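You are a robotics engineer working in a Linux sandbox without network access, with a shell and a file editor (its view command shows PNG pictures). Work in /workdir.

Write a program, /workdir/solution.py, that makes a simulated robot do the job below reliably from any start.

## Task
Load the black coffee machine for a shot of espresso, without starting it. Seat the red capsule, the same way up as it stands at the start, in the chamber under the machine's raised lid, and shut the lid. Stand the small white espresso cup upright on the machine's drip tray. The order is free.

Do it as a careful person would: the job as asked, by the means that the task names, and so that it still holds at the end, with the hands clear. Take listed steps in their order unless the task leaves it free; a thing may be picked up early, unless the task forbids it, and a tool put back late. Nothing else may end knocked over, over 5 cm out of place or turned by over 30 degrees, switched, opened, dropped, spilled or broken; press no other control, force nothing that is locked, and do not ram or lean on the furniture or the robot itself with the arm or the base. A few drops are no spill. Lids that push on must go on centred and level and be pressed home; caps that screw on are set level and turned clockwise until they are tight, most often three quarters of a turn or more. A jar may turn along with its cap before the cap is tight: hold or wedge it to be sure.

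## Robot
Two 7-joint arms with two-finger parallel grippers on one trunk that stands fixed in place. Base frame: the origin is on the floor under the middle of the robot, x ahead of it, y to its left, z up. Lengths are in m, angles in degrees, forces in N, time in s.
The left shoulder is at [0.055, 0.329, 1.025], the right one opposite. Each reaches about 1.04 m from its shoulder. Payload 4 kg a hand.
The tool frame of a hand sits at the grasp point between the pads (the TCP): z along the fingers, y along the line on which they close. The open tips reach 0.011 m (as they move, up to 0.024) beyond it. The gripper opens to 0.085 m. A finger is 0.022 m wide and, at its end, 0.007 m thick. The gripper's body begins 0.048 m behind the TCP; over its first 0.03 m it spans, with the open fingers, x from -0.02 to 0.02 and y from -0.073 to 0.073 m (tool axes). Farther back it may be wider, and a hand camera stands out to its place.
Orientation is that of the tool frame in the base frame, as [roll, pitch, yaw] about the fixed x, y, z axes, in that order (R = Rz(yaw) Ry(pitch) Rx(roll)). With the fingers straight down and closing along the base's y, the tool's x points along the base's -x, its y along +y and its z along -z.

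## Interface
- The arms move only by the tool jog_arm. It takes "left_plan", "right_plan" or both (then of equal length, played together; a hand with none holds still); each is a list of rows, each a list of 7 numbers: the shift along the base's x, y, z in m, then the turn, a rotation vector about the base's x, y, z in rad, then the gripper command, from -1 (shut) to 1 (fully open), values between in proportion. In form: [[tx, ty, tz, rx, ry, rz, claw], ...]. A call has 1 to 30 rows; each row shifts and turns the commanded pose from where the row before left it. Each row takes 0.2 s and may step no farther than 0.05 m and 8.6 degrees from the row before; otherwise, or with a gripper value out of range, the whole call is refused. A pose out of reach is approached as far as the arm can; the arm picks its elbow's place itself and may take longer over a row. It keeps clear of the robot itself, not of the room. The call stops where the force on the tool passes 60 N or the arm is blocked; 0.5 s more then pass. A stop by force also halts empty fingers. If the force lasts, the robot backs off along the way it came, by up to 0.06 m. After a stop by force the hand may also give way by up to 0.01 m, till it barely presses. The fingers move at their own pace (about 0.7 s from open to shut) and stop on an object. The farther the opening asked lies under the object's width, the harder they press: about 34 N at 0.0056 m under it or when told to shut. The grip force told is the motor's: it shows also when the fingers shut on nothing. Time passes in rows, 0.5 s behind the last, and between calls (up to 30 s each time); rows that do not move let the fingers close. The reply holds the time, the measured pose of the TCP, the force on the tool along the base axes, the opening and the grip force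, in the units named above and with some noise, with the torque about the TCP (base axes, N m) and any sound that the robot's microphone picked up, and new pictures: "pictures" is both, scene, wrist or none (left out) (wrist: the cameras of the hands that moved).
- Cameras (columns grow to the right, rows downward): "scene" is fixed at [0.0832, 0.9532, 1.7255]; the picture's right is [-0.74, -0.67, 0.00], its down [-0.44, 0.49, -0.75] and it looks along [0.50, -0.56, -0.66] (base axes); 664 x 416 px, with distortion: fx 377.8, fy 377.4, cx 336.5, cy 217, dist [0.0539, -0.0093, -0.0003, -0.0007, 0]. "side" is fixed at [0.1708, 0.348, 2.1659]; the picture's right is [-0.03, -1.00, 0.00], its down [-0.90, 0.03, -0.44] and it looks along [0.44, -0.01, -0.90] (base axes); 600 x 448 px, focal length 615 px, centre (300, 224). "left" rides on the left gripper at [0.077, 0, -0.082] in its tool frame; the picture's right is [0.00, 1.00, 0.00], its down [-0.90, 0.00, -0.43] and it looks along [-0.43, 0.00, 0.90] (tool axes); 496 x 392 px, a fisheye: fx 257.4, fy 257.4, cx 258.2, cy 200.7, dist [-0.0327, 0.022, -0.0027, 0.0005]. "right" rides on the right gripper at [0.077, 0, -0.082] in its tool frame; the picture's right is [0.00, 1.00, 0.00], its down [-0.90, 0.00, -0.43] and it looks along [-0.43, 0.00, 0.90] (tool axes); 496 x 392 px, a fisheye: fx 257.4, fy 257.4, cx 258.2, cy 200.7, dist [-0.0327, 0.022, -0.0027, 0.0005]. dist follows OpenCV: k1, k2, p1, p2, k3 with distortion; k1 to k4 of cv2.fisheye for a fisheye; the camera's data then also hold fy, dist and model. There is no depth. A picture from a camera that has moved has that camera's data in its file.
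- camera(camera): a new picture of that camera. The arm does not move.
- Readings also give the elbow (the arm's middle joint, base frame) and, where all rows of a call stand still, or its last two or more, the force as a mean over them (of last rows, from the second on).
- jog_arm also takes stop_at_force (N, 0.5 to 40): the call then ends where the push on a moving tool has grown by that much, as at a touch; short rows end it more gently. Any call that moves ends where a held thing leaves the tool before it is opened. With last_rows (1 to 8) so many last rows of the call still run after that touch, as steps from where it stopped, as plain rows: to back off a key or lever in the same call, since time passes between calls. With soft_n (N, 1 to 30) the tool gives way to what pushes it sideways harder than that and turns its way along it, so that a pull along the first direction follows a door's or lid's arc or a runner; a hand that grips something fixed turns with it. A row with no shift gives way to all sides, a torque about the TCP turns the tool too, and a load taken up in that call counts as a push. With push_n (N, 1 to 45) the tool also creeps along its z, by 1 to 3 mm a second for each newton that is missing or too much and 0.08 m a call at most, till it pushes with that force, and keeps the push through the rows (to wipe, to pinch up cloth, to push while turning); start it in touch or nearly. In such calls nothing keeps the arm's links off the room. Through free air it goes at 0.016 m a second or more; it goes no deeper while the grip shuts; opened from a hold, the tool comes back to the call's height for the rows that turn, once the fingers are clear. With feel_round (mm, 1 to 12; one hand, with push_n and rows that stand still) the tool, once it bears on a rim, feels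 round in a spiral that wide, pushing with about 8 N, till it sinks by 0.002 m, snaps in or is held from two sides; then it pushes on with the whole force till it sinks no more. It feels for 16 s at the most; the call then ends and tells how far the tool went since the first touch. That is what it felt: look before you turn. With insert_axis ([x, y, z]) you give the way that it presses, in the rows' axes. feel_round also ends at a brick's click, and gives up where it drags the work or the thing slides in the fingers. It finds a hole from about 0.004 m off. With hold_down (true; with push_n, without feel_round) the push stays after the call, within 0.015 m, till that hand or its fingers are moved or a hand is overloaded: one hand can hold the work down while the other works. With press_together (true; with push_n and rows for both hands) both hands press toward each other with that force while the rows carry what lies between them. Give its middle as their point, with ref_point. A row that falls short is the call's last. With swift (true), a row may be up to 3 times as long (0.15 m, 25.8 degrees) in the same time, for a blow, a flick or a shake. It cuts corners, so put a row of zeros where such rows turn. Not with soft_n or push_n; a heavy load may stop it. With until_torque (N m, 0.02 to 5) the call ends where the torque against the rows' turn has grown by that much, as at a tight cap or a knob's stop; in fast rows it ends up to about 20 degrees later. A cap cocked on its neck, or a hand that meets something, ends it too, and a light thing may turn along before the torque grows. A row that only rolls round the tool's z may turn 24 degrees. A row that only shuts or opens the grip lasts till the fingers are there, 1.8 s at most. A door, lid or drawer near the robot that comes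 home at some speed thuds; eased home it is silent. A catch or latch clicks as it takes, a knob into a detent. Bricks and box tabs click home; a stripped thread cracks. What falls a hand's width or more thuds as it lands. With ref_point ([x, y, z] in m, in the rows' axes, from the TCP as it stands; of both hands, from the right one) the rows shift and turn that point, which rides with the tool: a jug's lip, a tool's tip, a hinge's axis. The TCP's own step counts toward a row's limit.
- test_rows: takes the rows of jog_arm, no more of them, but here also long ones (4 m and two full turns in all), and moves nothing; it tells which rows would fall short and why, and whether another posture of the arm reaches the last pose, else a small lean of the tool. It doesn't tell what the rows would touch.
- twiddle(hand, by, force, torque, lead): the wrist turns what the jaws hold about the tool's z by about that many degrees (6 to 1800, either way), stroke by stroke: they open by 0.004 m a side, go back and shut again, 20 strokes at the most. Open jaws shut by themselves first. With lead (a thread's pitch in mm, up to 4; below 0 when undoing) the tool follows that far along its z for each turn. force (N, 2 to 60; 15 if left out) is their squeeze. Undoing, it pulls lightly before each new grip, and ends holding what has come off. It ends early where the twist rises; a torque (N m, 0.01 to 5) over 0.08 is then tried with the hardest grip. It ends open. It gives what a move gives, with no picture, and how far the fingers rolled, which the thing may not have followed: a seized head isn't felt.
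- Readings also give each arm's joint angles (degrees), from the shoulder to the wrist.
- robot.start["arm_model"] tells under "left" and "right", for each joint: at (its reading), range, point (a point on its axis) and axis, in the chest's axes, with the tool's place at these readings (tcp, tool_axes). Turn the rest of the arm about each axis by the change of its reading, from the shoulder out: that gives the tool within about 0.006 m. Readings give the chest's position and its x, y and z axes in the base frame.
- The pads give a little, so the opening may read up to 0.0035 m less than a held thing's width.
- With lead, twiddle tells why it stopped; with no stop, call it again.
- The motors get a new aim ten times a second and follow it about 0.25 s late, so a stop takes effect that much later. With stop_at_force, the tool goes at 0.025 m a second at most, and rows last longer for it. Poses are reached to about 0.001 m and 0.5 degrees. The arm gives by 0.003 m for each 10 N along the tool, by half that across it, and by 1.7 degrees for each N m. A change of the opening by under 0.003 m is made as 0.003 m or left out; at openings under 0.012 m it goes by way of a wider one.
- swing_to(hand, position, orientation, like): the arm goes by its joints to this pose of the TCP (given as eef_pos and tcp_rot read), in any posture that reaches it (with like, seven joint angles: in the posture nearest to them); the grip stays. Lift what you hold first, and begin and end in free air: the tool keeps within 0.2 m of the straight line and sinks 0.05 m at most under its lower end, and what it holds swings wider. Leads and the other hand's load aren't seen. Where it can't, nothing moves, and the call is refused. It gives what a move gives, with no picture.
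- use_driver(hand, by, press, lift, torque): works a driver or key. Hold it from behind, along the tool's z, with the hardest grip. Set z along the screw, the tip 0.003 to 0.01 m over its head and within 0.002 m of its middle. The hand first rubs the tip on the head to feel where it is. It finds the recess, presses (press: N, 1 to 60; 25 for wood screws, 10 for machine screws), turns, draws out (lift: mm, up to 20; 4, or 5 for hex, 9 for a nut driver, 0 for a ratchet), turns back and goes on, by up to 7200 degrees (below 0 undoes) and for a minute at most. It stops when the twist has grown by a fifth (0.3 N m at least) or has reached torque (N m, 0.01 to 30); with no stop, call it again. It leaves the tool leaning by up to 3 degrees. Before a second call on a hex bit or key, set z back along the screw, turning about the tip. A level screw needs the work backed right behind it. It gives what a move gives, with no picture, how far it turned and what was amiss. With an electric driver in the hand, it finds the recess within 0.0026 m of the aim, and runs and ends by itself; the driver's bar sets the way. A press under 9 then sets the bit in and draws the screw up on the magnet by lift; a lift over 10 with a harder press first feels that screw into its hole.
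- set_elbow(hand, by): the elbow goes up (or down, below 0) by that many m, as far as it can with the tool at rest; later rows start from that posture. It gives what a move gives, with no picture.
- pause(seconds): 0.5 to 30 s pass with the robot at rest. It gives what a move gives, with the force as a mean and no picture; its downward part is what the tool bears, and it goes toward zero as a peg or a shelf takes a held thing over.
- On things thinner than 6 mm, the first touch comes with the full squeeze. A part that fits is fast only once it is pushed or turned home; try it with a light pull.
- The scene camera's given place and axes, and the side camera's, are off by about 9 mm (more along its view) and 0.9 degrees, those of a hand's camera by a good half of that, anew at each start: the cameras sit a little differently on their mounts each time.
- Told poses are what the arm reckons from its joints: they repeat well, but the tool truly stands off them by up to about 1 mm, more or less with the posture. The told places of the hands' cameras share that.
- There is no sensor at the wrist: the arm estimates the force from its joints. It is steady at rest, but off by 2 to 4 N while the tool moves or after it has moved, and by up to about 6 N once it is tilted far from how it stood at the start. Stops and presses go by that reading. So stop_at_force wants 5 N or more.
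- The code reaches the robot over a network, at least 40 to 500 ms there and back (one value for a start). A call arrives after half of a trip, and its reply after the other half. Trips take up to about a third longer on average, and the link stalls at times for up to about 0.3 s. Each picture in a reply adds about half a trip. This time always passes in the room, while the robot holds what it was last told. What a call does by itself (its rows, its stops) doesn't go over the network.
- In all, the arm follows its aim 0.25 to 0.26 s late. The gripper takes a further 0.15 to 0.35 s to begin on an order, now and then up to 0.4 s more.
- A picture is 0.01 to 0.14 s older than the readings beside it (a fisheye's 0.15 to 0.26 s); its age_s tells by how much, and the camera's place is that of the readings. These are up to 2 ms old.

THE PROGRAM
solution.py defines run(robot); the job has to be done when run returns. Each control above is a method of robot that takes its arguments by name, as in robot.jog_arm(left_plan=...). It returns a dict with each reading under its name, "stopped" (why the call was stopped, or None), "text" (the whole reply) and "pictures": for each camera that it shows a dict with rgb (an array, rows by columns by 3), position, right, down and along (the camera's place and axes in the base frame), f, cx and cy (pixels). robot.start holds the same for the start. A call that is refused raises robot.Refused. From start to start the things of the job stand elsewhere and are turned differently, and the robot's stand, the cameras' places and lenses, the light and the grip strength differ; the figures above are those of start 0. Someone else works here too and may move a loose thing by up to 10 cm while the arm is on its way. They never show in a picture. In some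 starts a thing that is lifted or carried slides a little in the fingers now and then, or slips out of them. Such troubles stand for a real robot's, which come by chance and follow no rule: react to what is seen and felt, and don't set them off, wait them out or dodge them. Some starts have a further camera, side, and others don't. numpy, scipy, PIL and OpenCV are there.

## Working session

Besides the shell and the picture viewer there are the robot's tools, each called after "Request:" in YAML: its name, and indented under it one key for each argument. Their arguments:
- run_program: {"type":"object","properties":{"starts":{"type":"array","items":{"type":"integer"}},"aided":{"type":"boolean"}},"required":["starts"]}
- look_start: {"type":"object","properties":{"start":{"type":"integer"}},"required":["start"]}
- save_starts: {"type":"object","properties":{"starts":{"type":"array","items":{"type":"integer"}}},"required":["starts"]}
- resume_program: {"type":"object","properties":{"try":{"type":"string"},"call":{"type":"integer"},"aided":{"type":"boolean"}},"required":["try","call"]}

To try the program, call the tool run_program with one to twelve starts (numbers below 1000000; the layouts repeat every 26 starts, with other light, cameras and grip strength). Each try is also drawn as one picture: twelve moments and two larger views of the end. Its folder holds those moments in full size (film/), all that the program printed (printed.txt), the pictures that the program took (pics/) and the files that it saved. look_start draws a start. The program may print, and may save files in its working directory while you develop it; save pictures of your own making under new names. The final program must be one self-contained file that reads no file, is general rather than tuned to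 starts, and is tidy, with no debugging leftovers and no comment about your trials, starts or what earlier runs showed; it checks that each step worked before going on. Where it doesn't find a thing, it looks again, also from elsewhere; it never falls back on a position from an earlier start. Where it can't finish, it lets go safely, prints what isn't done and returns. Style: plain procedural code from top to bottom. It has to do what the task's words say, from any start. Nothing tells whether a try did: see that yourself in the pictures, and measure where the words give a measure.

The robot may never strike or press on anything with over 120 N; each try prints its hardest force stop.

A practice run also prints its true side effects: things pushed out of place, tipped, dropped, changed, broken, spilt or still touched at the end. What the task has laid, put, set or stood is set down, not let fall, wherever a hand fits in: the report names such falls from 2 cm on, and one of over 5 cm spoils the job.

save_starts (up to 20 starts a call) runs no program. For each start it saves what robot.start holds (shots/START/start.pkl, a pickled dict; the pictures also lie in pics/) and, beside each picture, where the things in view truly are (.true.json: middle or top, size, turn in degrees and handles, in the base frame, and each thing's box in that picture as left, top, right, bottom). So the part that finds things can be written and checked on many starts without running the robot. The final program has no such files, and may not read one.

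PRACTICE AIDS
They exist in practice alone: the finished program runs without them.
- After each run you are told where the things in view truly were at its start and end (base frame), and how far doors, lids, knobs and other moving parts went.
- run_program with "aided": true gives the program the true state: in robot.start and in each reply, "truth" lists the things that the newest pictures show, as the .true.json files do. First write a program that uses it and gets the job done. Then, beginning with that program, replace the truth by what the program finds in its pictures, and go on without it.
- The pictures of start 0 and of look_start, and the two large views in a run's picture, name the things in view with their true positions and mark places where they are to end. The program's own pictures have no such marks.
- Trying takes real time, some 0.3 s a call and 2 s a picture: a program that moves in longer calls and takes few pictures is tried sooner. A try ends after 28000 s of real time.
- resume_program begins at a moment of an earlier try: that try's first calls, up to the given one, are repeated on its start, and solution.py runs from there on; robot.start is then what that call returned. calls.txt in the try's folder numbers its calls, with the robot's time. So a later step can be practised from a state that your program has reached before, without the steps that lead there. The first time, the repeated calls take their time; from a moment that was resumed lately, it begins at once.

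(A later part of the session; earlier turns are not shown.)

```bash
cd /workdir; ls; ls dev; wc -l dev/main.py; sed -n 1,330p dev/main.py
```

```text
__pycache__
dev
pics
runs
shots
solution.py
start0
aided.py
ba.py
build.sh
c4.pkl
data.py
fits.pkl
hand.py
hand2.py
lg.sh
lib.py
m0.png
m1.png
m2.png
main.py
mk.py
mont.py
s0.png
s1.png
s2.png
summ.py
t1.py
t10.py
t2.py
t3.py
t4.py
t5.py
t6.py
t7.py
t8.py
t9.py
tail.py
v.py
wire.py
z.png
z2.py
zoom.py
921 dev/main.py
"""Load the capsule coffee machine: cup onto the drip tray, red capsule into the chamber, lid shut.

Once the machine is found, places are given in its frame: the origin lies on the floor under the chamber,
x runs toward the machine's back, y to the left, z up. A pose of the hand is [x, y, z, azimuth, tilt]:
the fingers close level, point toward the azimuth and are tilted up from straight down, the camera on top.
"""
import cv2
import numpy as np
from scipy.ndimage import map_coordinates
from scipy.optimize import least_squares
from scipy.spatial.transform import Rotation

UP = np.array([0.0, 0.0, 1.0])
COUNTER, TRAY_TOP, CHAMBER_FLOOR, HEAD_TOP = 0.92, 0.936, 1.11, 1.1385
MOUTH = 0.0205
HINGE = np.array([0.061, 0.0, 1.146])
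SHUT_TAB_TOP = 1.1505

# Round things: radius at the foot, radius at the top, height.
CUP, POT, CAPSULE = (0.025, 0.030, 0.057), (0.046, 0.052, 0.15), (0.0175, 0.012, 0.026)
HANDLE = np.array([[.038, .047], [.048, .046], [.057, .040], [.061, .030], [.056, .020], [.046, .014]])
LYING = 103

# Boxes that the hand keeps out of: x from, x to, y from, y to, z from, z to.
KEEP_OUT = np.array([
    [-0.061, 0.05, -0.064, 0.064, 0.80, 0.936],  # drip tray
    [-0.036, 0.05, -0.048, 0.048, 1.07, 1.139],  # brewing head
    [-0.018, 0.00, -0.009, 0.009, 1.05, 1.070],  # spout
    [0.000, 0.06, -0.042, 0.042, 1.20, 1.260],   # raised lid
    [0.046, 0.35, -0.300, 0.064, 0.80, 1.200],   # body and the back of the counter
    [-0.080, 0.35, 0.190, 0.700, 0.80, 1.240],   # microwave
    [0.015, 0.35, -0.220, 0.900, 1.34, 2.000],   # wall cupboard
    [-0.900, 0.35, -1.500, 1.000, 0.80, 0.922],  # counter
])
MOUNT_SPREAD = np.array([0.004, 0.004, 0.005, 0.008, 0.008, 0.008])

# Finger openings: to reach round a thing and to hold it. The tapered capsule is held only lightly.
OPENING = {'cup': 0.085, 'capsule': 0.06}
SQUEEZE = {'cup': 0.05, 'capsule': 0.026}
CUP_TILT, CAPSULE_TILT, LID_TILT = 66, 57, 66


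# ---------------------------------------------------------------- geometry

def heading(azimuth):
    return np.array([np.cos(np.radians(azimuth)), np.sin(np.radians(azimuth)), 0.0])


def wrap(angle):
    return (angle + 180) % 360 - 180


def lattice(*values):
    return np.stack(np.meshgrid(*values, indexing='ij'), -1).reshape(-1, len(values)).astype(float)


def frame(machine):
    """Origin and axes, in the base frame, of a machine that stands at [x, y, yaw]."""
    return np.array([*machine[:2], 0.0]), Rotation.from_euler('z', machine[2], degrees=True).as_matrix()


def hand_axes(azimuth, tilt):
    ahead, c, s = heading(azimuth), np.cos(np.radians(tilt)), np.sin(np.radians(tilt))
    x, z = c * ahead + s * UP, s * ahead - c * UP
    return np.stack([x, np.cross(z, x), z], 1)


def pose(point, azimuth, tilt):
    return np.array([*point, azimuth, tilt], float)


def tip_pose(point, azimuth, tilt):
    """The pose that puts the lower corner of the nearly shut fingertips at a point."""
    return pose(point - hand_axes(azimuth, tilt) @ [-0.011, 0, 0.023], azimuth, tilt)


def shifted(q, by):
    return q + np.array([*by, 0, 0])


# ---------------------------------------------------------------- pictures

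def ramp(x, none, full):
    return np.clip((x - none) / (full - none), 0, 1)


def prepare(picture):
    """Adds soft colour classes to a picture, with brightness taken relative to the wooden counter."""
    r, g, b = cv2.GaussianBlur(picture['rgb'].astype(np.float32) / 255, (0, 0), 0.7).transpose(2, 0, 1)
    warmth = (r - b) / (r + 0.05)
    wood = ramp(warmth, 0.3, 0.45) * ramp((g - b) / (np.abs(r - b) + 0.02), 0.25, 0.4)
    level = np.percentile(r[wood > 0.5], 75) if (wood > 0.5).sum() > 500 else 0.8
    bright = np.maximum(np.maximum(r, g), b) / level
    redness = (r - np.maximum(g, b) - np.abs(g - b)) / level
    return dict(picture, bright=bright, shade=np.log(bright + 0.04), blue=b / level, redness=redness,
                wood=wood * ramp(bright, 0.3, 0.5), dark=ramp(bright, 0.55, 0.35),
                grey=ramp(b / level, 0.15, 0.35) * ramp(warmth, 0.6, 0.4),
                white=ramp(b / level, 0.35, 0.55) * ramp(warmth, 0.5, 0.35),
                red=ramp(redness, 0.15, 0.25), teal=ramp((g - r) / (g + 0.15), 0.12, 0.25))


def placed(view, machine, mount):
    """Puts a view's camera into the machine's frame, corrected for how it sits on its mount."""
    origin, turn = frame(machine)
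    axes = np.stack([view['right'], view['down'], view['along']], 1)
    return dict(view, eye=turn.T @ (view['position'] + axes @ mount[:3] - origin),
                axes=turn.T @ axes @ Rotation.from_rotvec(mount[3:]).as_matrix())


def project(view, points):
    x, y, z = np.moveaxis((points - view['eye']) @ view['axes'], -1, 0)
    k = view.get('dist', np.zeros(5))
    if view.get('model') == 'fisheye':
        r = np.hypot(x, y) + 1e-12
        angle = np.arctan2(r, z)
        scale = angle / r * np.polyval([*k[::-1], 1], angle ** 2)
    else:
        z = np.maximum(z, 1e-3)
        scale = np.polyval([k[4], k[1], k[0], 1], np.minimum((x * x + y * y) / z ** 2, 1.5)) / z
    return np.stack([view['cx'] + view['f'] * scale * x, view['cy'] + view.get('fy', view['f']) * scale * y], -1)


def sample(image, pixels, outside=0.0):
    return map_coordinates(image, [pixels[..., 1], pixels[..., 0]], order=1, cval=outside)


def share(view, kind, points):
    """How much of each set of points shows a colour class."""
    return sample(view[kind], project(view, points)).mean(-1)


def best_shift(image, pixels, normals, reach):
    """The shift of an outline at which the image rises most across it."""
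    shifts = lattice(*[np.arange(-reach, reach + 1)] * 2)[:, None]
    rise = sample(image, pixels + shifts + 2 * normals, np.nan) - sample(image, pixels + shifts - 2 * normals, np.nan)
    return shifts[np.nan_to_num(np.clip(rise, -0.8, 0.8)).mean(1).argmax(), 0]


def edges(image, pixels, normals, reach):
    """The steepest rise of the image along each normal: where it lies and how steep it is."""
    t = np.arange(-reach - 1, reach + 1.01, 0.25)
    line = pixels[:, None] + t[:, None] * normals[:, None]
    aside = (normals[:, ::-1] * [1, -1])[:, None]
    profile = np.mean([sample(image, line + k * aside, np.nan) for k in (-1, 0, 1)], 0)
    rise = np.nan_to_num(profile[:, 8:] - profile[:, :-8])
    peak, index = rise.max(1), rise.argmax(1)
    weight = np.maximum(rise - 0.7 * peak[:, None], 0) * (np.abs(np.arange(rise.shape[1]) - index[:, None]) < 7) + 1e-9
    offset = weight @ t[4:-4] / weight.sum(1)
    return pixels + normals * offset[:, None], peak * (index > 0) * (index < rise.shape[1] - 1)


def settle(misses, start, prior, spread):
    """Robust least squares on misses in pixels, drawn lightly toward a prior."""
    x = start
    for scale in (3.0, 0.8):
        def cost(x):
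            m = misses(x) / scale
            return np.r_[scale * np.sign(m) * np.sqrt(np.log1p(m * m)), 1.5 * (x - prior) / spread]
        x = least_squares(cost, x, x_scale=spread).x
    return x


# ---------------------------------------------------------------- finding the machine

def machine_match(view, spots, yaw):
    """How much the picture looks like a dark tray, head and body with a silver side on bare wood."""
    turn = frame([0, 0, yaw])[1]
    score = 1.0
    for kind, points in (('dark', lattice([-.053, -.035], [-.056, -.04], [TRAY_TOP])),
                         ('dark', lattice([-.053, -.035], [.056, .04], [TRAY_TOP])),
                         ('dark', lattice([-.025, .02], [-.035, .035], [HEAD_TOP])),
                         ('dark', lattice([-.034], [-.035, 0, .035], [1.08, 1.12])),
                         ('dark', lattice([.046], [-.035, .035], [.96, 1.0])),
                         ('wood', lattice([-.075, -.09], [-.06, -.02, .02, .06], [COUNTER])),
                         ('wood', lattice([-.055, -.02, .015, .05], [.082], [COUNTER])),
                         ('wood', lattice([-.06, -.045, -.03], [-.08], [COUNTER]))):
        score = score * (0.05 + 0.95 * share(view, kind, spots[:, None] + points @ turn.T))
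    side = (view['eye'] - spots) @ turn[:, 1]
    panel = lattice([.08, .16], [0], [.98, 1.04, 1.1]) @ turn.T + (spots + 0.061 * np.sign(side)[:, None] * turn[:, 1])[:, None]
    return score * np.where(np.abs(side) > 0.2, 0.1 + 0.9 * share(view, 'grey', panel), 0.7)


def search_machine(view, guess, spans):
    """The best [x, y, yaw] for the machine within spans of a guess, and its score."""
    view = placed(view, np.zeros(3), np.zeros(6))
    for steps in ([0.01, 0.01, 8], [0.004, 0.004, 2]):
        xs, ys, yaws = [middle + np.arange(-span, span + step / 2, step) for middle, span, step in zip(guess, spans, steps)]
        spots = lattice(xs, ys, [0])
        score = np.array([machine_match(view, spots, yaw) for yaw in yaws])
        weight = score * (score > 0.8 * score.max()) * (np.linalg.norm(spots - spots[score.max(0).argmax()], axis=1) < 0.05)
        guess, spans = np.array([*(weight.sum(0) @ spots[:, :2]), weight.sum(1) @ yaws]) / weight.sum(), [0.024, 0.024, 12]
    return guess, score.max()


def stroke(start, end, count, outward):
    """Points on a straight edge, each with the edge's direction and its brighter side."""
    return np.array([[p, np.subtract(end, start), outward] for p in np.linspace(start, end, count)])


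def outline(view, part):
    """Edges of the chamber's mouth or the tray, or, in the tool's frame, of an open finger's pad."""
    if part == 'mouth':
        return np.vstack([stroke([x, -.014, HEAD_TOP], [x, .014, HEAD_TOP], 8, [x, 0, 0]) for x in (-.0196, .0214)]
                         + [stroke([-.014, k * MOUTH, HEAD_TOP], [.014, k * MOUTH, HEAD_TOP], 8, [0, k, 0]) for k in (-1, 1)])
    if part == 'tray':
        sides = [(k, COUNTER + 0.003 if k * view['eye'][1] > 0.064 else TRAY_TOP - 0.002) for k in (-1, 1)]
        return np.vstack([stroke([-.0584, -.052, COUNTER + 0.003], [-.0584, .052, COUNTER + 0.003], 12, [-1, 0, 0])]
                         + [stroke([-.05, k * .0644, z], [.03, k * .0644, z], 10, [0, k, 0]) for k, z in sides])
    k = 1 if part == 'right pad' else -1
    return np.vstack([stroke([-.008, k * .0429, .0126], [.006, k * .0429, .0126], 6, [0, 0, 1]),
                      stroke([-.011, k * .0429, -.012], [-.011, k * .0429, .008], 6, [-1, 0, 0]),
                      stroke([.011, k * .0442, -.008], [.011, k * .0442, .006], 6, [1, 0, 0])])


def measure(view, part, reach):
    """Model points of a part whose edge shows in the picture, with the pixels and normals found for them."""
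    points, along, outward = outline(view, part).transpose(1, 0, 2)
    pixels = project(view, points)
    normals = (project(view, points + 0.01 * along) - pixels)[:, ::-1] * [1, -1]
    normals *= (np.sign(((project(view, points + 0.001 * outward) - pixels) * normals).sum(1)) / np.linalg.norm(normals, axis=1))[:, None]
    found, rise = edges(view['bright'], pixels + best_shift(view['shade'], pixels, normals, reach), normals, 3)
    outer, inner = found + 3 * normals, found - 3 * normals
    good = (rise > 0) & (sample(view['shade'], outer) - sample(view['shade'], inner) > 0.25) & (sample(view['dark'], inner) > 0.5)
    if part in ('mouth', 'tray'):
        good &= sample(view['dark' if part == 'mouth' else 'wood'], outer) > 0.5
    return points[good], found[good], normals[good]


def fit_edges(jobs, start, spread, reach):
    """Fits [machine, mount] to (view, part) jobs. Also gives the number of edge points that agree."""
    def camera(view, part, x):
        return placed(view, np.zeros(3) if 'pad' in part else x[:3], x[3:])

    def misses(x):
        return np.concatenate([((project(camera(*job, x), points) - found) * normals).sum(1)
                               for job, (points, found, normals) in zip(jobs, seen)])

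    x = start
    for wide in (True, False):
        seen = [measure(camera(view, part, x), part, (28 if 'pad' in part else reach) if wide else 3) for view, part in jobs]
        x = settle(misses, x, start, spread)
    return x, int((np.abs(misses(x)) < 2).sum())


# ---------------------------------------------------------------- finding loose things

def solid(size):
    """Points on the foot and top rims of a round thing."""
    circle = np.array([heading(a) for a in range(0, 360, 6)])
    return np.vstack([size[0] * circle, size[1] * circle + size[2] * UP])


def hull(view, points):
    return cv2.convexHull(project(view, points).astype(np.float32))


def spot_round(view, kind, size, spots):
    """The spot at which a round thing of a colour class stands out best from its surroundings, and its score."""
    foot, top, height = size
    ahead = (spots - view['eye']) * [1, 1, 0]
    ahead /= np.linalg.norm(ahead, axis=1)[:, None] + 1e-9
    aside = np.cross(UP, ahead)

    def ring(radius, z, angles, kind=kind):
        a = np.radians(angles)[:, None]
        return share(view, kind, (spots + z * UP)[:, None] + radius * (np.cos(a) * ahead[:, None] + np.sin(a) * aside[:, None]))

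    around, wide = np.arange(0, 360, 45), max(foot, top) + 0.007
    score = ring(top - 0.003, height, around) * (1 - ring(foot - 0.004, 0.002, around, 'wood')) * (1 - ring(foot / 3, height / 2, around, 'wood'))
    score = score * (1 - 0.7 * ring(foot / 3, height / 2, around, 'dark'))
    for out in (ring(wide, height, [-40, 0, 40]), ring(foot + 0.012, 0, [140, 180, 220]),
                *[(ring(wide, height, [a]) + ring(wide, height / 3, [a])) / 2 for a in (-90, 90)]):
        score = score * (1 - 0.7 * out)
    return spots[score.argmax()], score.max()


def fit_round(view, image, size, foot, spread, reaches=(8, 3)):
    """Fits a standing round thing to its silhouette. Gives its foot and the share of the outline that agrees."""
    shape, start = solid(size), foot

    def misses(x):
        return ((project(view, points + x) - found) * normals).sum(1)[good]

    for reach in reaches:
        order = cv2.convexHull(project(view, shape + foot).astype(np.float32), returnPoints=False).ravel()
        loop = shape[np.r_[order, order[0]]]
        length = np.r_[0, np.cumsum(np.linalg.norm(np.diff(project(view, loop + foot), axis=0), axis=1))]
        points = np.stack([np.interp(np.arange(48) * length[-1] / 48, length, axis) for axis in loop.T], 1)
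        pixels = project(view, points + foot)
        normals = (np.roll(pixels, -1, 0) - np.roll(pixels, 1, 0))[:, ::-1] * [1, -1]
        normals *= (np.sign(((pixels - pixels.mean(0)) * normals).sum(1)) / np.linalg.norm(normals, axis=1))[:, None]
        found, rise = edges(-image, pixels, normals, reach)
        good = rise > 0.05
        foot = settle(misses, foot, start, np.array(spread))
    return foot, (np.abs(misses(foot)) < 1.5).sum() / 48


def handle_azimuth(view, foot):
    """The direction in which white stands out from the cup's body."""
    body, angles, scores = hull(view, solid(CUP) + foot), np.arange(-180, 180, 3), []
    for angle in angles:
        points = foot + HANDLE[:, :1] * heading(angle) + HANDLE[:, 1:] * UP
        points = points[[cv2.pointPolygonTest(body, tuple(p), True) < -2 for p in project(view, points).tolist()]]
        white = [sample(view['white'], project(view, points + d * heading(angle + 90))).sum() for d in (-.002, .002, -.014, .014)]
        scores.append((white[0] + white[1] - 0.4 * (white[2] + white[3])) / (len(points) + 1))
    scores = np.array(scores)
    off = wrap(angles - angles[scores.argmax()])
    near = (np.abs(off) < 25) & (scores >= 0.85 * scores.max() - 1e-9)
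    return angles[scores.argmax()] + (off[near].mean() if near.any() else 0)


def counter_spots(step):
    spots = lattice(np.arange(-0.27, 0.03, step), np.arange(-0.46, 0.4, step), [COUNTER])
    return spots[(spots[:, 0] < -0.07) | (np.abs(spots[:, 1]) > 0.075)]


def find_cup(view):
    """The upright cup on the counter or the tray, with the direction of its handle, or None."""
    tray = lattice(np.arange(-0.05, 0.025, 0.003), np.arange(-0.05, 0.051, 0.003), [TRAY_TOP])
    foot, score = spot_round(view, 'white', CUP, np.vstack([counter_spots(0.003), tray]))
    foot, agree = fit_round(view, view['blue'], CUP, foot, [0.01, 0.01, 1e-5])
    LOG('cup', foot, score, agree)
    if score < 0.1 or agree < 0.55:
        return None
    return dict(place=foot, lean=0, azimuth=handle_azimuth(view, foot))


def leaning_capsule(lean, azimuth):
    """Points of a capsule that rests on a level surface, its top leaning toward an azimuth, its middle over the origin."""
    points = Rotation.from_rotvec(np.radians(lean) * heading(azimuth + 90)).apply(solid(CAPSULE) - CAPSULE[2] / 2 * UP)
```

```bash
cd /workdir; sed -n 330,700p dev/main.py
```

```text
    points = Rotation.from_rotvec(np.radians(lean) * heading(azimuth + 90)).apply(solid(CAPSULE) - CAPSULE[2] / 2 * UP)
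    return points - points[:, 2].min() * UP


def red_blob(view, spots):
    """Outline of the red patch that covers the most spots, or None."""
    labels = cv2.connectedComponents((view['red'] > 0.5).astype(np.uint8))[1]
    pixels = project(view, spots)
    counts = np.bincount(map_coordinates(labels, [pixels[:, 1], pixels[:, 0]], order=0), minlength=2)[1:]
    if counts.max() < 8:
        return None
    return cv2.convexHull(np.argwhere(labels == counts.argmax() + 1)[:, ::-1].astype(np.float32))


def centroid(polygon):
    m = cv2.moments(polygon)
    return np.array([m['m10'], m['m01']]) / (m['m00'] + 1e-9)


def overlap(a, b):
    common = cv2.intersectConvexConvex(a, b)[0]
    return common / (cv2.contourArea(a) + cv2.contourArea(b) - common + 1e-9)


def find_capsule(view):
    """The red capsule on the counter, with how far and which way it leans, or None."""
    spots = counter_spots(0.004)
    blob = red_blob(view, spots + 0.013 * UP)
    if blob is None:
        return None
    middle = centroid(blob)
    near = spots[np.linalg.norm(project(view, spots + 0.013 * UP) - middle, axis=1).argmin()]
    slope = np.stack([project(view, near + d) - project(view, near) for d in 0.001 * np.eye(3)[:2]], 1) / 0.001
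    fits = []
    for lean, azimuth in [(0, 0), (180, 0)] + [(LYING, a) for a in range(-180, 180, 10)]:
        points, place = leaning_capsule(lean, azimuth), near
        for _ in range(3):
            place = place + [*np.linalg.solve(slope, middle - centroid(hull(view, points + place))), 0]
        fits.append((overlap(blob, hull(view, points + place)) + 0.04 * (lean == 0), place, lean, azimuth))
    best = max(fits, key=lambda fit: fit[0])
    LOG('capsule', best, [round(f[0], 2) for f in fits[:2]], max(f[0] for f in fits[2:]))
    return dict(place=best[1], lean=best[2], azimuth=best[3]) if best[0] > 0.65 else None


def capsule_seated(view):
    """Whether the red in the chamber's mouth is that of a capsule which stands on the chamber's floor."""
    across = np.linspace(-MOUTH, MOUTH, 21)
    blob = red_blob(view, lattice(across, across, [HEAD_TOP]))
    if blob is None:
        return False
    mouth = hull(view, lattice([-MOUTH, MOUTH], [-MOUTH, MOUTH], [HEAD_TOP]))
    play = np.linspace(-0.004, 0.004, 9)
    shown = [cv2.intersectConvexConvex(mouth, hull(view, solid(CAPSULE) + foot))[1] for foot in lattice(play, play, [CHAMBER_FLOOR])]
    best = max(overlap(blob, part) for part in shown if part is not None)
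    LOG('seated', best)
    return best > 0.7


def find_neighbours(view):
    """The pot and the other capsule as posts to keep clear of: x, y, radius, top."""
    posts = []
    for kind, size, step in (('white', POT, 0.005), ('teal', CAPSULE, 0.003)):
        foot, score = spot_round(view, kind, size, counter_spots(step))
        LOG(kind, foot, score)
        if score > 0.1:
            posts.append((*foot[:2], max(size[:2]) + 0.002, COUNTER + size[2]))
    return posts


# ---------------------------------------------------------------- moving

def tool(s):
    """Place and axes of the working hand in the base frame."""
    reading, hand = s['reading'], s['hand']
    return np.array(reading[hand + '_eef_pos']), Rotation.from_euler('xyz', reading[hand + '_tcp_rot'], degrees=True).as_matrix()


def here(s):
    """The hand's pose, its azimuth counted on from the last one so that the wrist is never wound round."""
    (origin, turn), (point, axes) = frame(s['machine']), tool(s)
    last = s['azimuth'][s['hand']]
    azimuth = last + wrap(np.degrees(np.arctan2(axes[0, 1], -axes[1, 1])) - last)
    tilt = np.degrees(np.arctan2(axes[:, 2] @ heading(azimuth), -axes[2, 2]))
    return pose(turn.T @ (point - origin), azimuth - s['machine'][2], tilt)


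def between(path, step, angle):
    poses = []
    for a, b in zip(path, path[1:]):
        count = int(max(np.linalg.norm((b - a)[:3]) / step, np.linalg.norm((b - a)[3:]) / angle)) + 1
        poses += list(np.linspace(a, b, count + 1)[1:])
    return poses


def rows_along(s, path, step, angle):
    (origin, turn), (point, axes) = frame(s['machine']), tool(s)
    rows = []
    for q in between([here(s), *path], step, angle):
        next_point, next_axes = origin + turn @ q[:3], turn @ hand_axes(*q[3:])
        rows.append([*(next_point - point), *Rotation.from_matrix(next_axes @ axes.T).as_rotvec()])
        point, axes = next_point, next_axes
    return rows


def plan_argument(s, rows):
    return {s['hand'] + '_plan': [[float(x) for x in (*row, s['opening'] / 0.0425 - 1)] for row in rows]}


def jog(s, rows, **stops):
    s['reading'] = s['robot'].jog_arm(**plan_argument(s, rows), **stops)
    s['azimuth'][s['hand']] = here(s)[3] + s['machine'][2]
    s['click'] |= 'heard: click' in s['reading']['text']
    return not s['reading']['stopped']


def move(s, path, step=0.03, **stops):
    """Follows a path of poses. Tells whether the hand arrived."""
    rows = rows_along(s, path, step, 6) + ([] if stops else [np.zeros(6)])
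    if not all(jog(s, rows[i:i + 30], **stops) for i in range(0, len(rows), 30)):
        return False
    error = here(s) - path[-1]
    return np.linalg.norm(error[:3]) < 0.005 and np.linalg.norm(error[3:]) < 3


def reachable(s, path):
    rows = rows_along(s, path, 0.4, 60)
    return len(rows) <= 30 and 'fall short' not in s['robot'].test_rows(**plan_argument(s, rows))['text']


def grip(s, opening):
    if opening != s['opening']:
        s['opening'] = opening
        jog(s, np.zeros((3, 6)))


def holding(s):
    return s['reading'][s['hand'] + '_finger_gap'] > s['opening'] + 0.001


def set_down(s, goal):
    """Lowers what is held till it touches. Tells whether that was at the goal's height."""
    for force in (5, 9):
        move(s, [shifted(goal, -0.005 * UP)], 0.002, stop_at_force=force)
        if here(s)[2] < goal[2] + 0.003:
            return True
    return False


def look(s):
    return placed(prepare(s['robot'].camera(camera=s['hand'])['pictures'][s['hand']]), s['machine'], s['mount'])


def hand_balls(opening):
    """Balls in the tool's frame that cover the fingers, the gripper, its camera and the wrist."""
    y = opening / 2
    side = np.array([[0, y + .003, .008, .009], [0, y + .003, -.008, .009], [0, y + .012, -.026, .015], [0, y + .012, -.045, .018],
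                     [0, .048, -.066, .02], [0, .017, -.068, .02], [.065, .024, -.154, .023]])
    middle = [[-.043, 0, -.091, .017], [-.043, 0, -.104, .017], [.082, 0, -.094, .019], [0, 0, -.125, .04]]
    return np.vstack([side, side * [1, -1, 1, 1], middle, lattice([0], [0], np.arange(-.16, -.33, -.03), [.046])])


def posts(s, without=None):
    """Everything known to stand on the counter: x, y, radius, top."""
    known = list(s['neighbours'])
    if s['cup'] and without != 'cup':
        foot = s['cup']['place']
        known += [(*foot[:2], CUP[1], foot[2] + CUP[2]), (*(foot + 0.05 * heading(s['cup']['azimuth']))[:2], 0.017, foot[2] + 0.05)]
    if s['capsule'] and without != 'capsule':
        known.append((*s['capsule']['place'][:2], 0.021, COUNTER + (0.036 if s['capsule']['lean'] else CAPSULE[2])))
    return known


def clearance(path, balls, standing):
    centres = np.vstack([q[:3] + balls[:, :3] @ hand_axes(*q[3:]).T for q in path])
    outside = np.maximum(KEEP_OUT[:, ::2] - centres[:, None], centres[:, None] - KEEP_OUT[:, 1::2])
    room = np.linalg.norm(np.maximum(outside, 0), axis=2).min(1)
    for x, y, radius, top in standing:
        outside = [np.hypot(centres[:, 0] - x, centres[:, 1] - y) - radius, centres[:, 2] - top]
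        room = np.minimum(room, np.linalg.norm(np.maximum(outside, 0), axis=0))
    return (room - np.tile(balls[:, 3], len(path))).min()


def route(a, b, balls, standing):
    """A clear way from pose a to pose b: up, drawn back from the machine if need be, across and down. Or None."""
    margin = min(0.012, clearance([a, b], balls, standing) - 0.001)
    for back, rise in ((0, 0), (-.17, 0), (-.22, 0), (0, .06), (-.22, .06), (-.28, 0), (-.22, .12), (-.3, .15)):
        high = [np.r_[q[:2], max(a[2], b[2]) + rise, q[3:]] for q in (a, b)]
        drawn = [np.r_[min(q[0], back), q[1:]] for q in high]
        for way in ([a, high[0], *drawn, high[1], b], [a, np.r_[drawn[0][0], a[1:]], *drawn, high[1], b]):
            way = [q for q, before in zip(way[1:], way) if np.abs(q - before).max() > 1e-6] or [b]
            if clearance(between([a, *way], 0.015, 8), balls, standing) > margin:
                return way
    return None


def travel(s, goal):
    """Takes the empty hand to a pose high in free air, changing the arm's posture if that is needed."""
    way = route(here(s), goal, hand_balls(s['opening']), posts(s))
    if way is None:
        return False
    if move(s, way):
        return True
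    if s['reading']['stopped'] or here(s)[0] > -0.2 or here(s)[2] < 1.15:
        return False
    origin, turn = frame(s['machine'])
    try:
        s['reading'] = s['robot'].swing_to(hand=s['hand'], position=(origin + turn @ goal[:3]).tolist(),
                                           orientation=Rotation.from_matrix(turn @ hand_axes(*goal[3:])).as_euler('xyz', degrees=True).tolist())
    except s['robot'].Refused:
        return False
    s['azimuth'][s['hand']] = goal[3] + s['machine'][2]
    return not s['reading']['stopped']


def reach_azimuth(s, point):
    """The direction from the working arm's shoulder to a point."""
    origin, turn = frame(s['machine'])
    start = s['robot'].start
    way = point - turn.T @ (np.add(start['arm_model'][s['hand']]['point'][1], start['chest position']) - origin)
    return np.degrees(np.arctan2(way[1], way[0]))


# ---------------------------------------------------------------- step 1: the machine

def raise_hand(s, hand, machine):
    """Makes a hand the working one and turns its camera to the front, after sending the other one back."""
    if s['hand'] not in (None, hand):
        origin, turn = frame(s['machine'])
        rest = turn.T @ (s['robot'].start[s['hand'] + '_eef_pos'] - origin)
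        move(s, [pose([*rest[:2], 1.21], here(s)[3], 0)])
    s.update(hand=hand, machine=np.array(machine, float), mount=np.zeros(6))
    s['front'] = 0.45 * reach_azimuth(s, np.zeros(3))
    q = here(s)
    return move(s, [pose([*q[:2], 1.2], (q[3] + s['front']) / 2, q[4]), pose([*q[:2], 1.21], s['front'], q[4])])


def measure_machine(s, guess):
    """Looks at the machine with the nearer hand, and fits its place and the camera's mount together."""
    if not (raise_hand(s, 'left' if guess[1] > 0 else 'right', guess) and travel(s, pose([-0.3, 0, 1.22], s['front'], 55))):
        return False
    view = look(s)
    s['machine'], score = search_machine(view, guess, [0.11, 0.11, 16])
    LOG('confirm', s['machine'], score)
    if score < 0.1:
        return False
    jobs = []
    for turn in (-15, 10, None):
        point, axes = tool(s)
        in_tool = dict(view, position=axes.T @ (view['position'] - point), **{k: axes.T @ view[k] for k in ('right', 'down', 'along')})
        jobs += [(view, 'mouth'), (view, 'tray'), (in_tool, 'left pad'), (in_tool, 'right pad')]
        fit, agree = fit_edges(jobs, np.r_[s['machine'], np.zeros(6)], np.r_[0.05, 0.05, 20, MOUNT_SPREAD], 18)
        LOG('machine', fit, agree, len(jobs))
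        if agree < 15 * len(jobs):
            return False
        s['machine'], s['mount'] = fit[:3], fit[3:]
        s['front'] = 0.45 * reach_azimuth(s, np.zeros(3))
        if turn is not None:
            if not move(s, [pose(1.19 * UP - 0.12 * heading(s['front'] + turn), s['front'] + turn, 60)]):
                return False
            view = look(s)
    return True


def find_machine(s):
    """Takes a first guess from a fixed camera or, failing that, from a raised hand's."""
    robot = s['robot']
    for camera in ('scene', 'side', 'left', 'right'):
        if camera not in robot.start['pictures']:
            continue
        if camera in ('left', 'right'):
            raise_hand(s, camera, [0, 0, 0])
            move(s, [pose([0.38, 0.3 if camera == 'left' else -0.3, 1.25], 0, 55)])
        guess, score = search_machine(prepare(robot.camera(camera=camera)['pictures'][camera]), [0.72, 0, 0], [0.42, 0.9, 80])
        LOG('guess', camera, guess, score)
        if score > 0.12 and measure_machine(s, guess):
            return True
    return False


# ---------------------------------------------------------------- picking up

def find(view, name):
    return find_cup(view) if name == 'cup' else find_capsule(view)


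def survey(s, name):
    """Looks over the counter, from further places if the thing wanted doesn't show."""
    grip(s, OPENING['cup'])
    for i, (x, y, turn, tilt) in enumerate(((-.36, -.06, 0, 45), (-.33, .14, 0, 35), (-.33, -.24, 0, 35), (-.22, .14, -20, 45), (-.22, -.26, 10, 45))):
        if not travel(s, pose([x, y, 1.21], s['front'] + turn, tilt)):
            continue
        view = look(s)
        if i == 0:
            s.update(neighbours=find_neighbours(view), cup=find_cup(view), capsule=find_capsule(view))
        else:
            s[name] = find(view, name)
        if s[name]:
            return True
    return False


def first_workable(s, name, options):
    """The best of the (cost, grasp, ending, last) options whose whole way is clear and within reach, or None."""
    thing, others, rated = s[name], posts(s, name), []
    for cost, grasp, ending, last in options:
        hover = shifted(grasp, 0.05 * UP - 0.02 * np.sin(np.radians(grasp[4])) * heading(grasp[3]))
        room = clearance([grasp, hover], hand_balls(OPENING[name]) * [1, 1, 1, 1], [p for p in others])
        if room > -0.001:
            rated.append((cost + abs(grasp[3] - 0.6 * reach_azimuth(s, grasp[:3])) + 2000 * max(0, 0.02 - room), grasp, hover, ending, last))
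    for _, grasp, hover, ending, last in sorted(rated, key=lambda option: option[0])[:40]:
        parts = [(0.03 * UP, 0.031), (0.028 * UP + 0.045 * heading(thing['azimuth']), 0.023)] if name == 'cup' else [(0.014 * UP, 0.018)]
        load = [[*((thing['place'] + part - grasp[:3]) @ hand_axes(*grasp[3:])), radius] for part, radius in parts]
        balls, lifted = np.vstack([hand_balls(SQUEEZE[name] + 0.006), load]), shifted(grasp, 0.04 * UP)
        way, carry = route(here(s), hover, hand_balls(OPENING[name]), posts(s)), route(lifted, ending[0], balls, others)
        if way and carry and clearance(ending[:1], balls, others) > 0.003 and reachable(s, [*way, grasp, lifted, *carry, *ending[1:]]):
            return dict(way=way, hover=hover, grasp=grasp, lifted=lifted, carry=carry + ending[1:-1], goal=ending[-1], last=last, balls=balls)
    return None


def free_spots(s, name):
    """A few open places on the counter in front of the machine."""
    spots = lattice([-0.16, -0.2], [0.11, 0.05, -0.17], [COUNTER])
    return [p for p in spots if all(np.hypot(p[0] - x, p[1] - y) > radius + 0.07 for x, y, radius, _ in posts(s, name))][:3]


def changed(before, after):
    return (np.linalg.norm(after['place'] - before['place']) > 0.006 or after['lean'] != before['lean']
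            or abs(wrap(after['azimuth'] - before['azimuth'])) > (21 if after['lean'] else 9))


def pick_up(s, name, plan):
    """Grips and lifts a thing, looking again on the way in case it has been moved. Gives the plan followed, or None."""
    grip(s, OPENING[name])
    for _ in range(5):
        job, before = plan(s), s[name]
        LOG('plan', name, before, job and (job['grasp'], job['goal'], job['last']))
        if job is None or not move(s, job['way']):
            return None
        s[name] = find(look(s), name)
        if s[name] is None:
            return None
        if changed(before, s[name]):
            continue
        job['grasp'] = shifted(job['grasp'], s[name]['place'] - before['place'])
        arrived = move(s, [job['grasp']], 0.005, stop_at_force=9)
        seen = find(look(s), name)
        if arrived and seen and np.linalg.norm(seen['place'] - s[name]['place']) < 0.004:
            grip(s, SQUEEZE[name])
            if holding(s) and move(s, [job['lifted']], 0.01) and holding(s):
                s[name] = None
                return job
            let_go(s, name, job)
            return None
        move(s, [job['hover']], 0.012)
        s[name] = seen or find(look(s), name)
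        if s[name] is None:
            return None
    return None


def let_go(s, name, job):
    """Stands what is still in the hand back where it was taken from, and opens."""
    if not holding(s):
        print(f'The {name} is not in the hand; looking for it again.')
        return
    move(s, route(here(s), job['lifted'], job['balls'], posts(s, name)) or [*job['carry'][::-1], job['lifted']], 0.02)
    release(s, name, job['grasp'])


def release(s, name, goal):
    set_down(s, goal)
```

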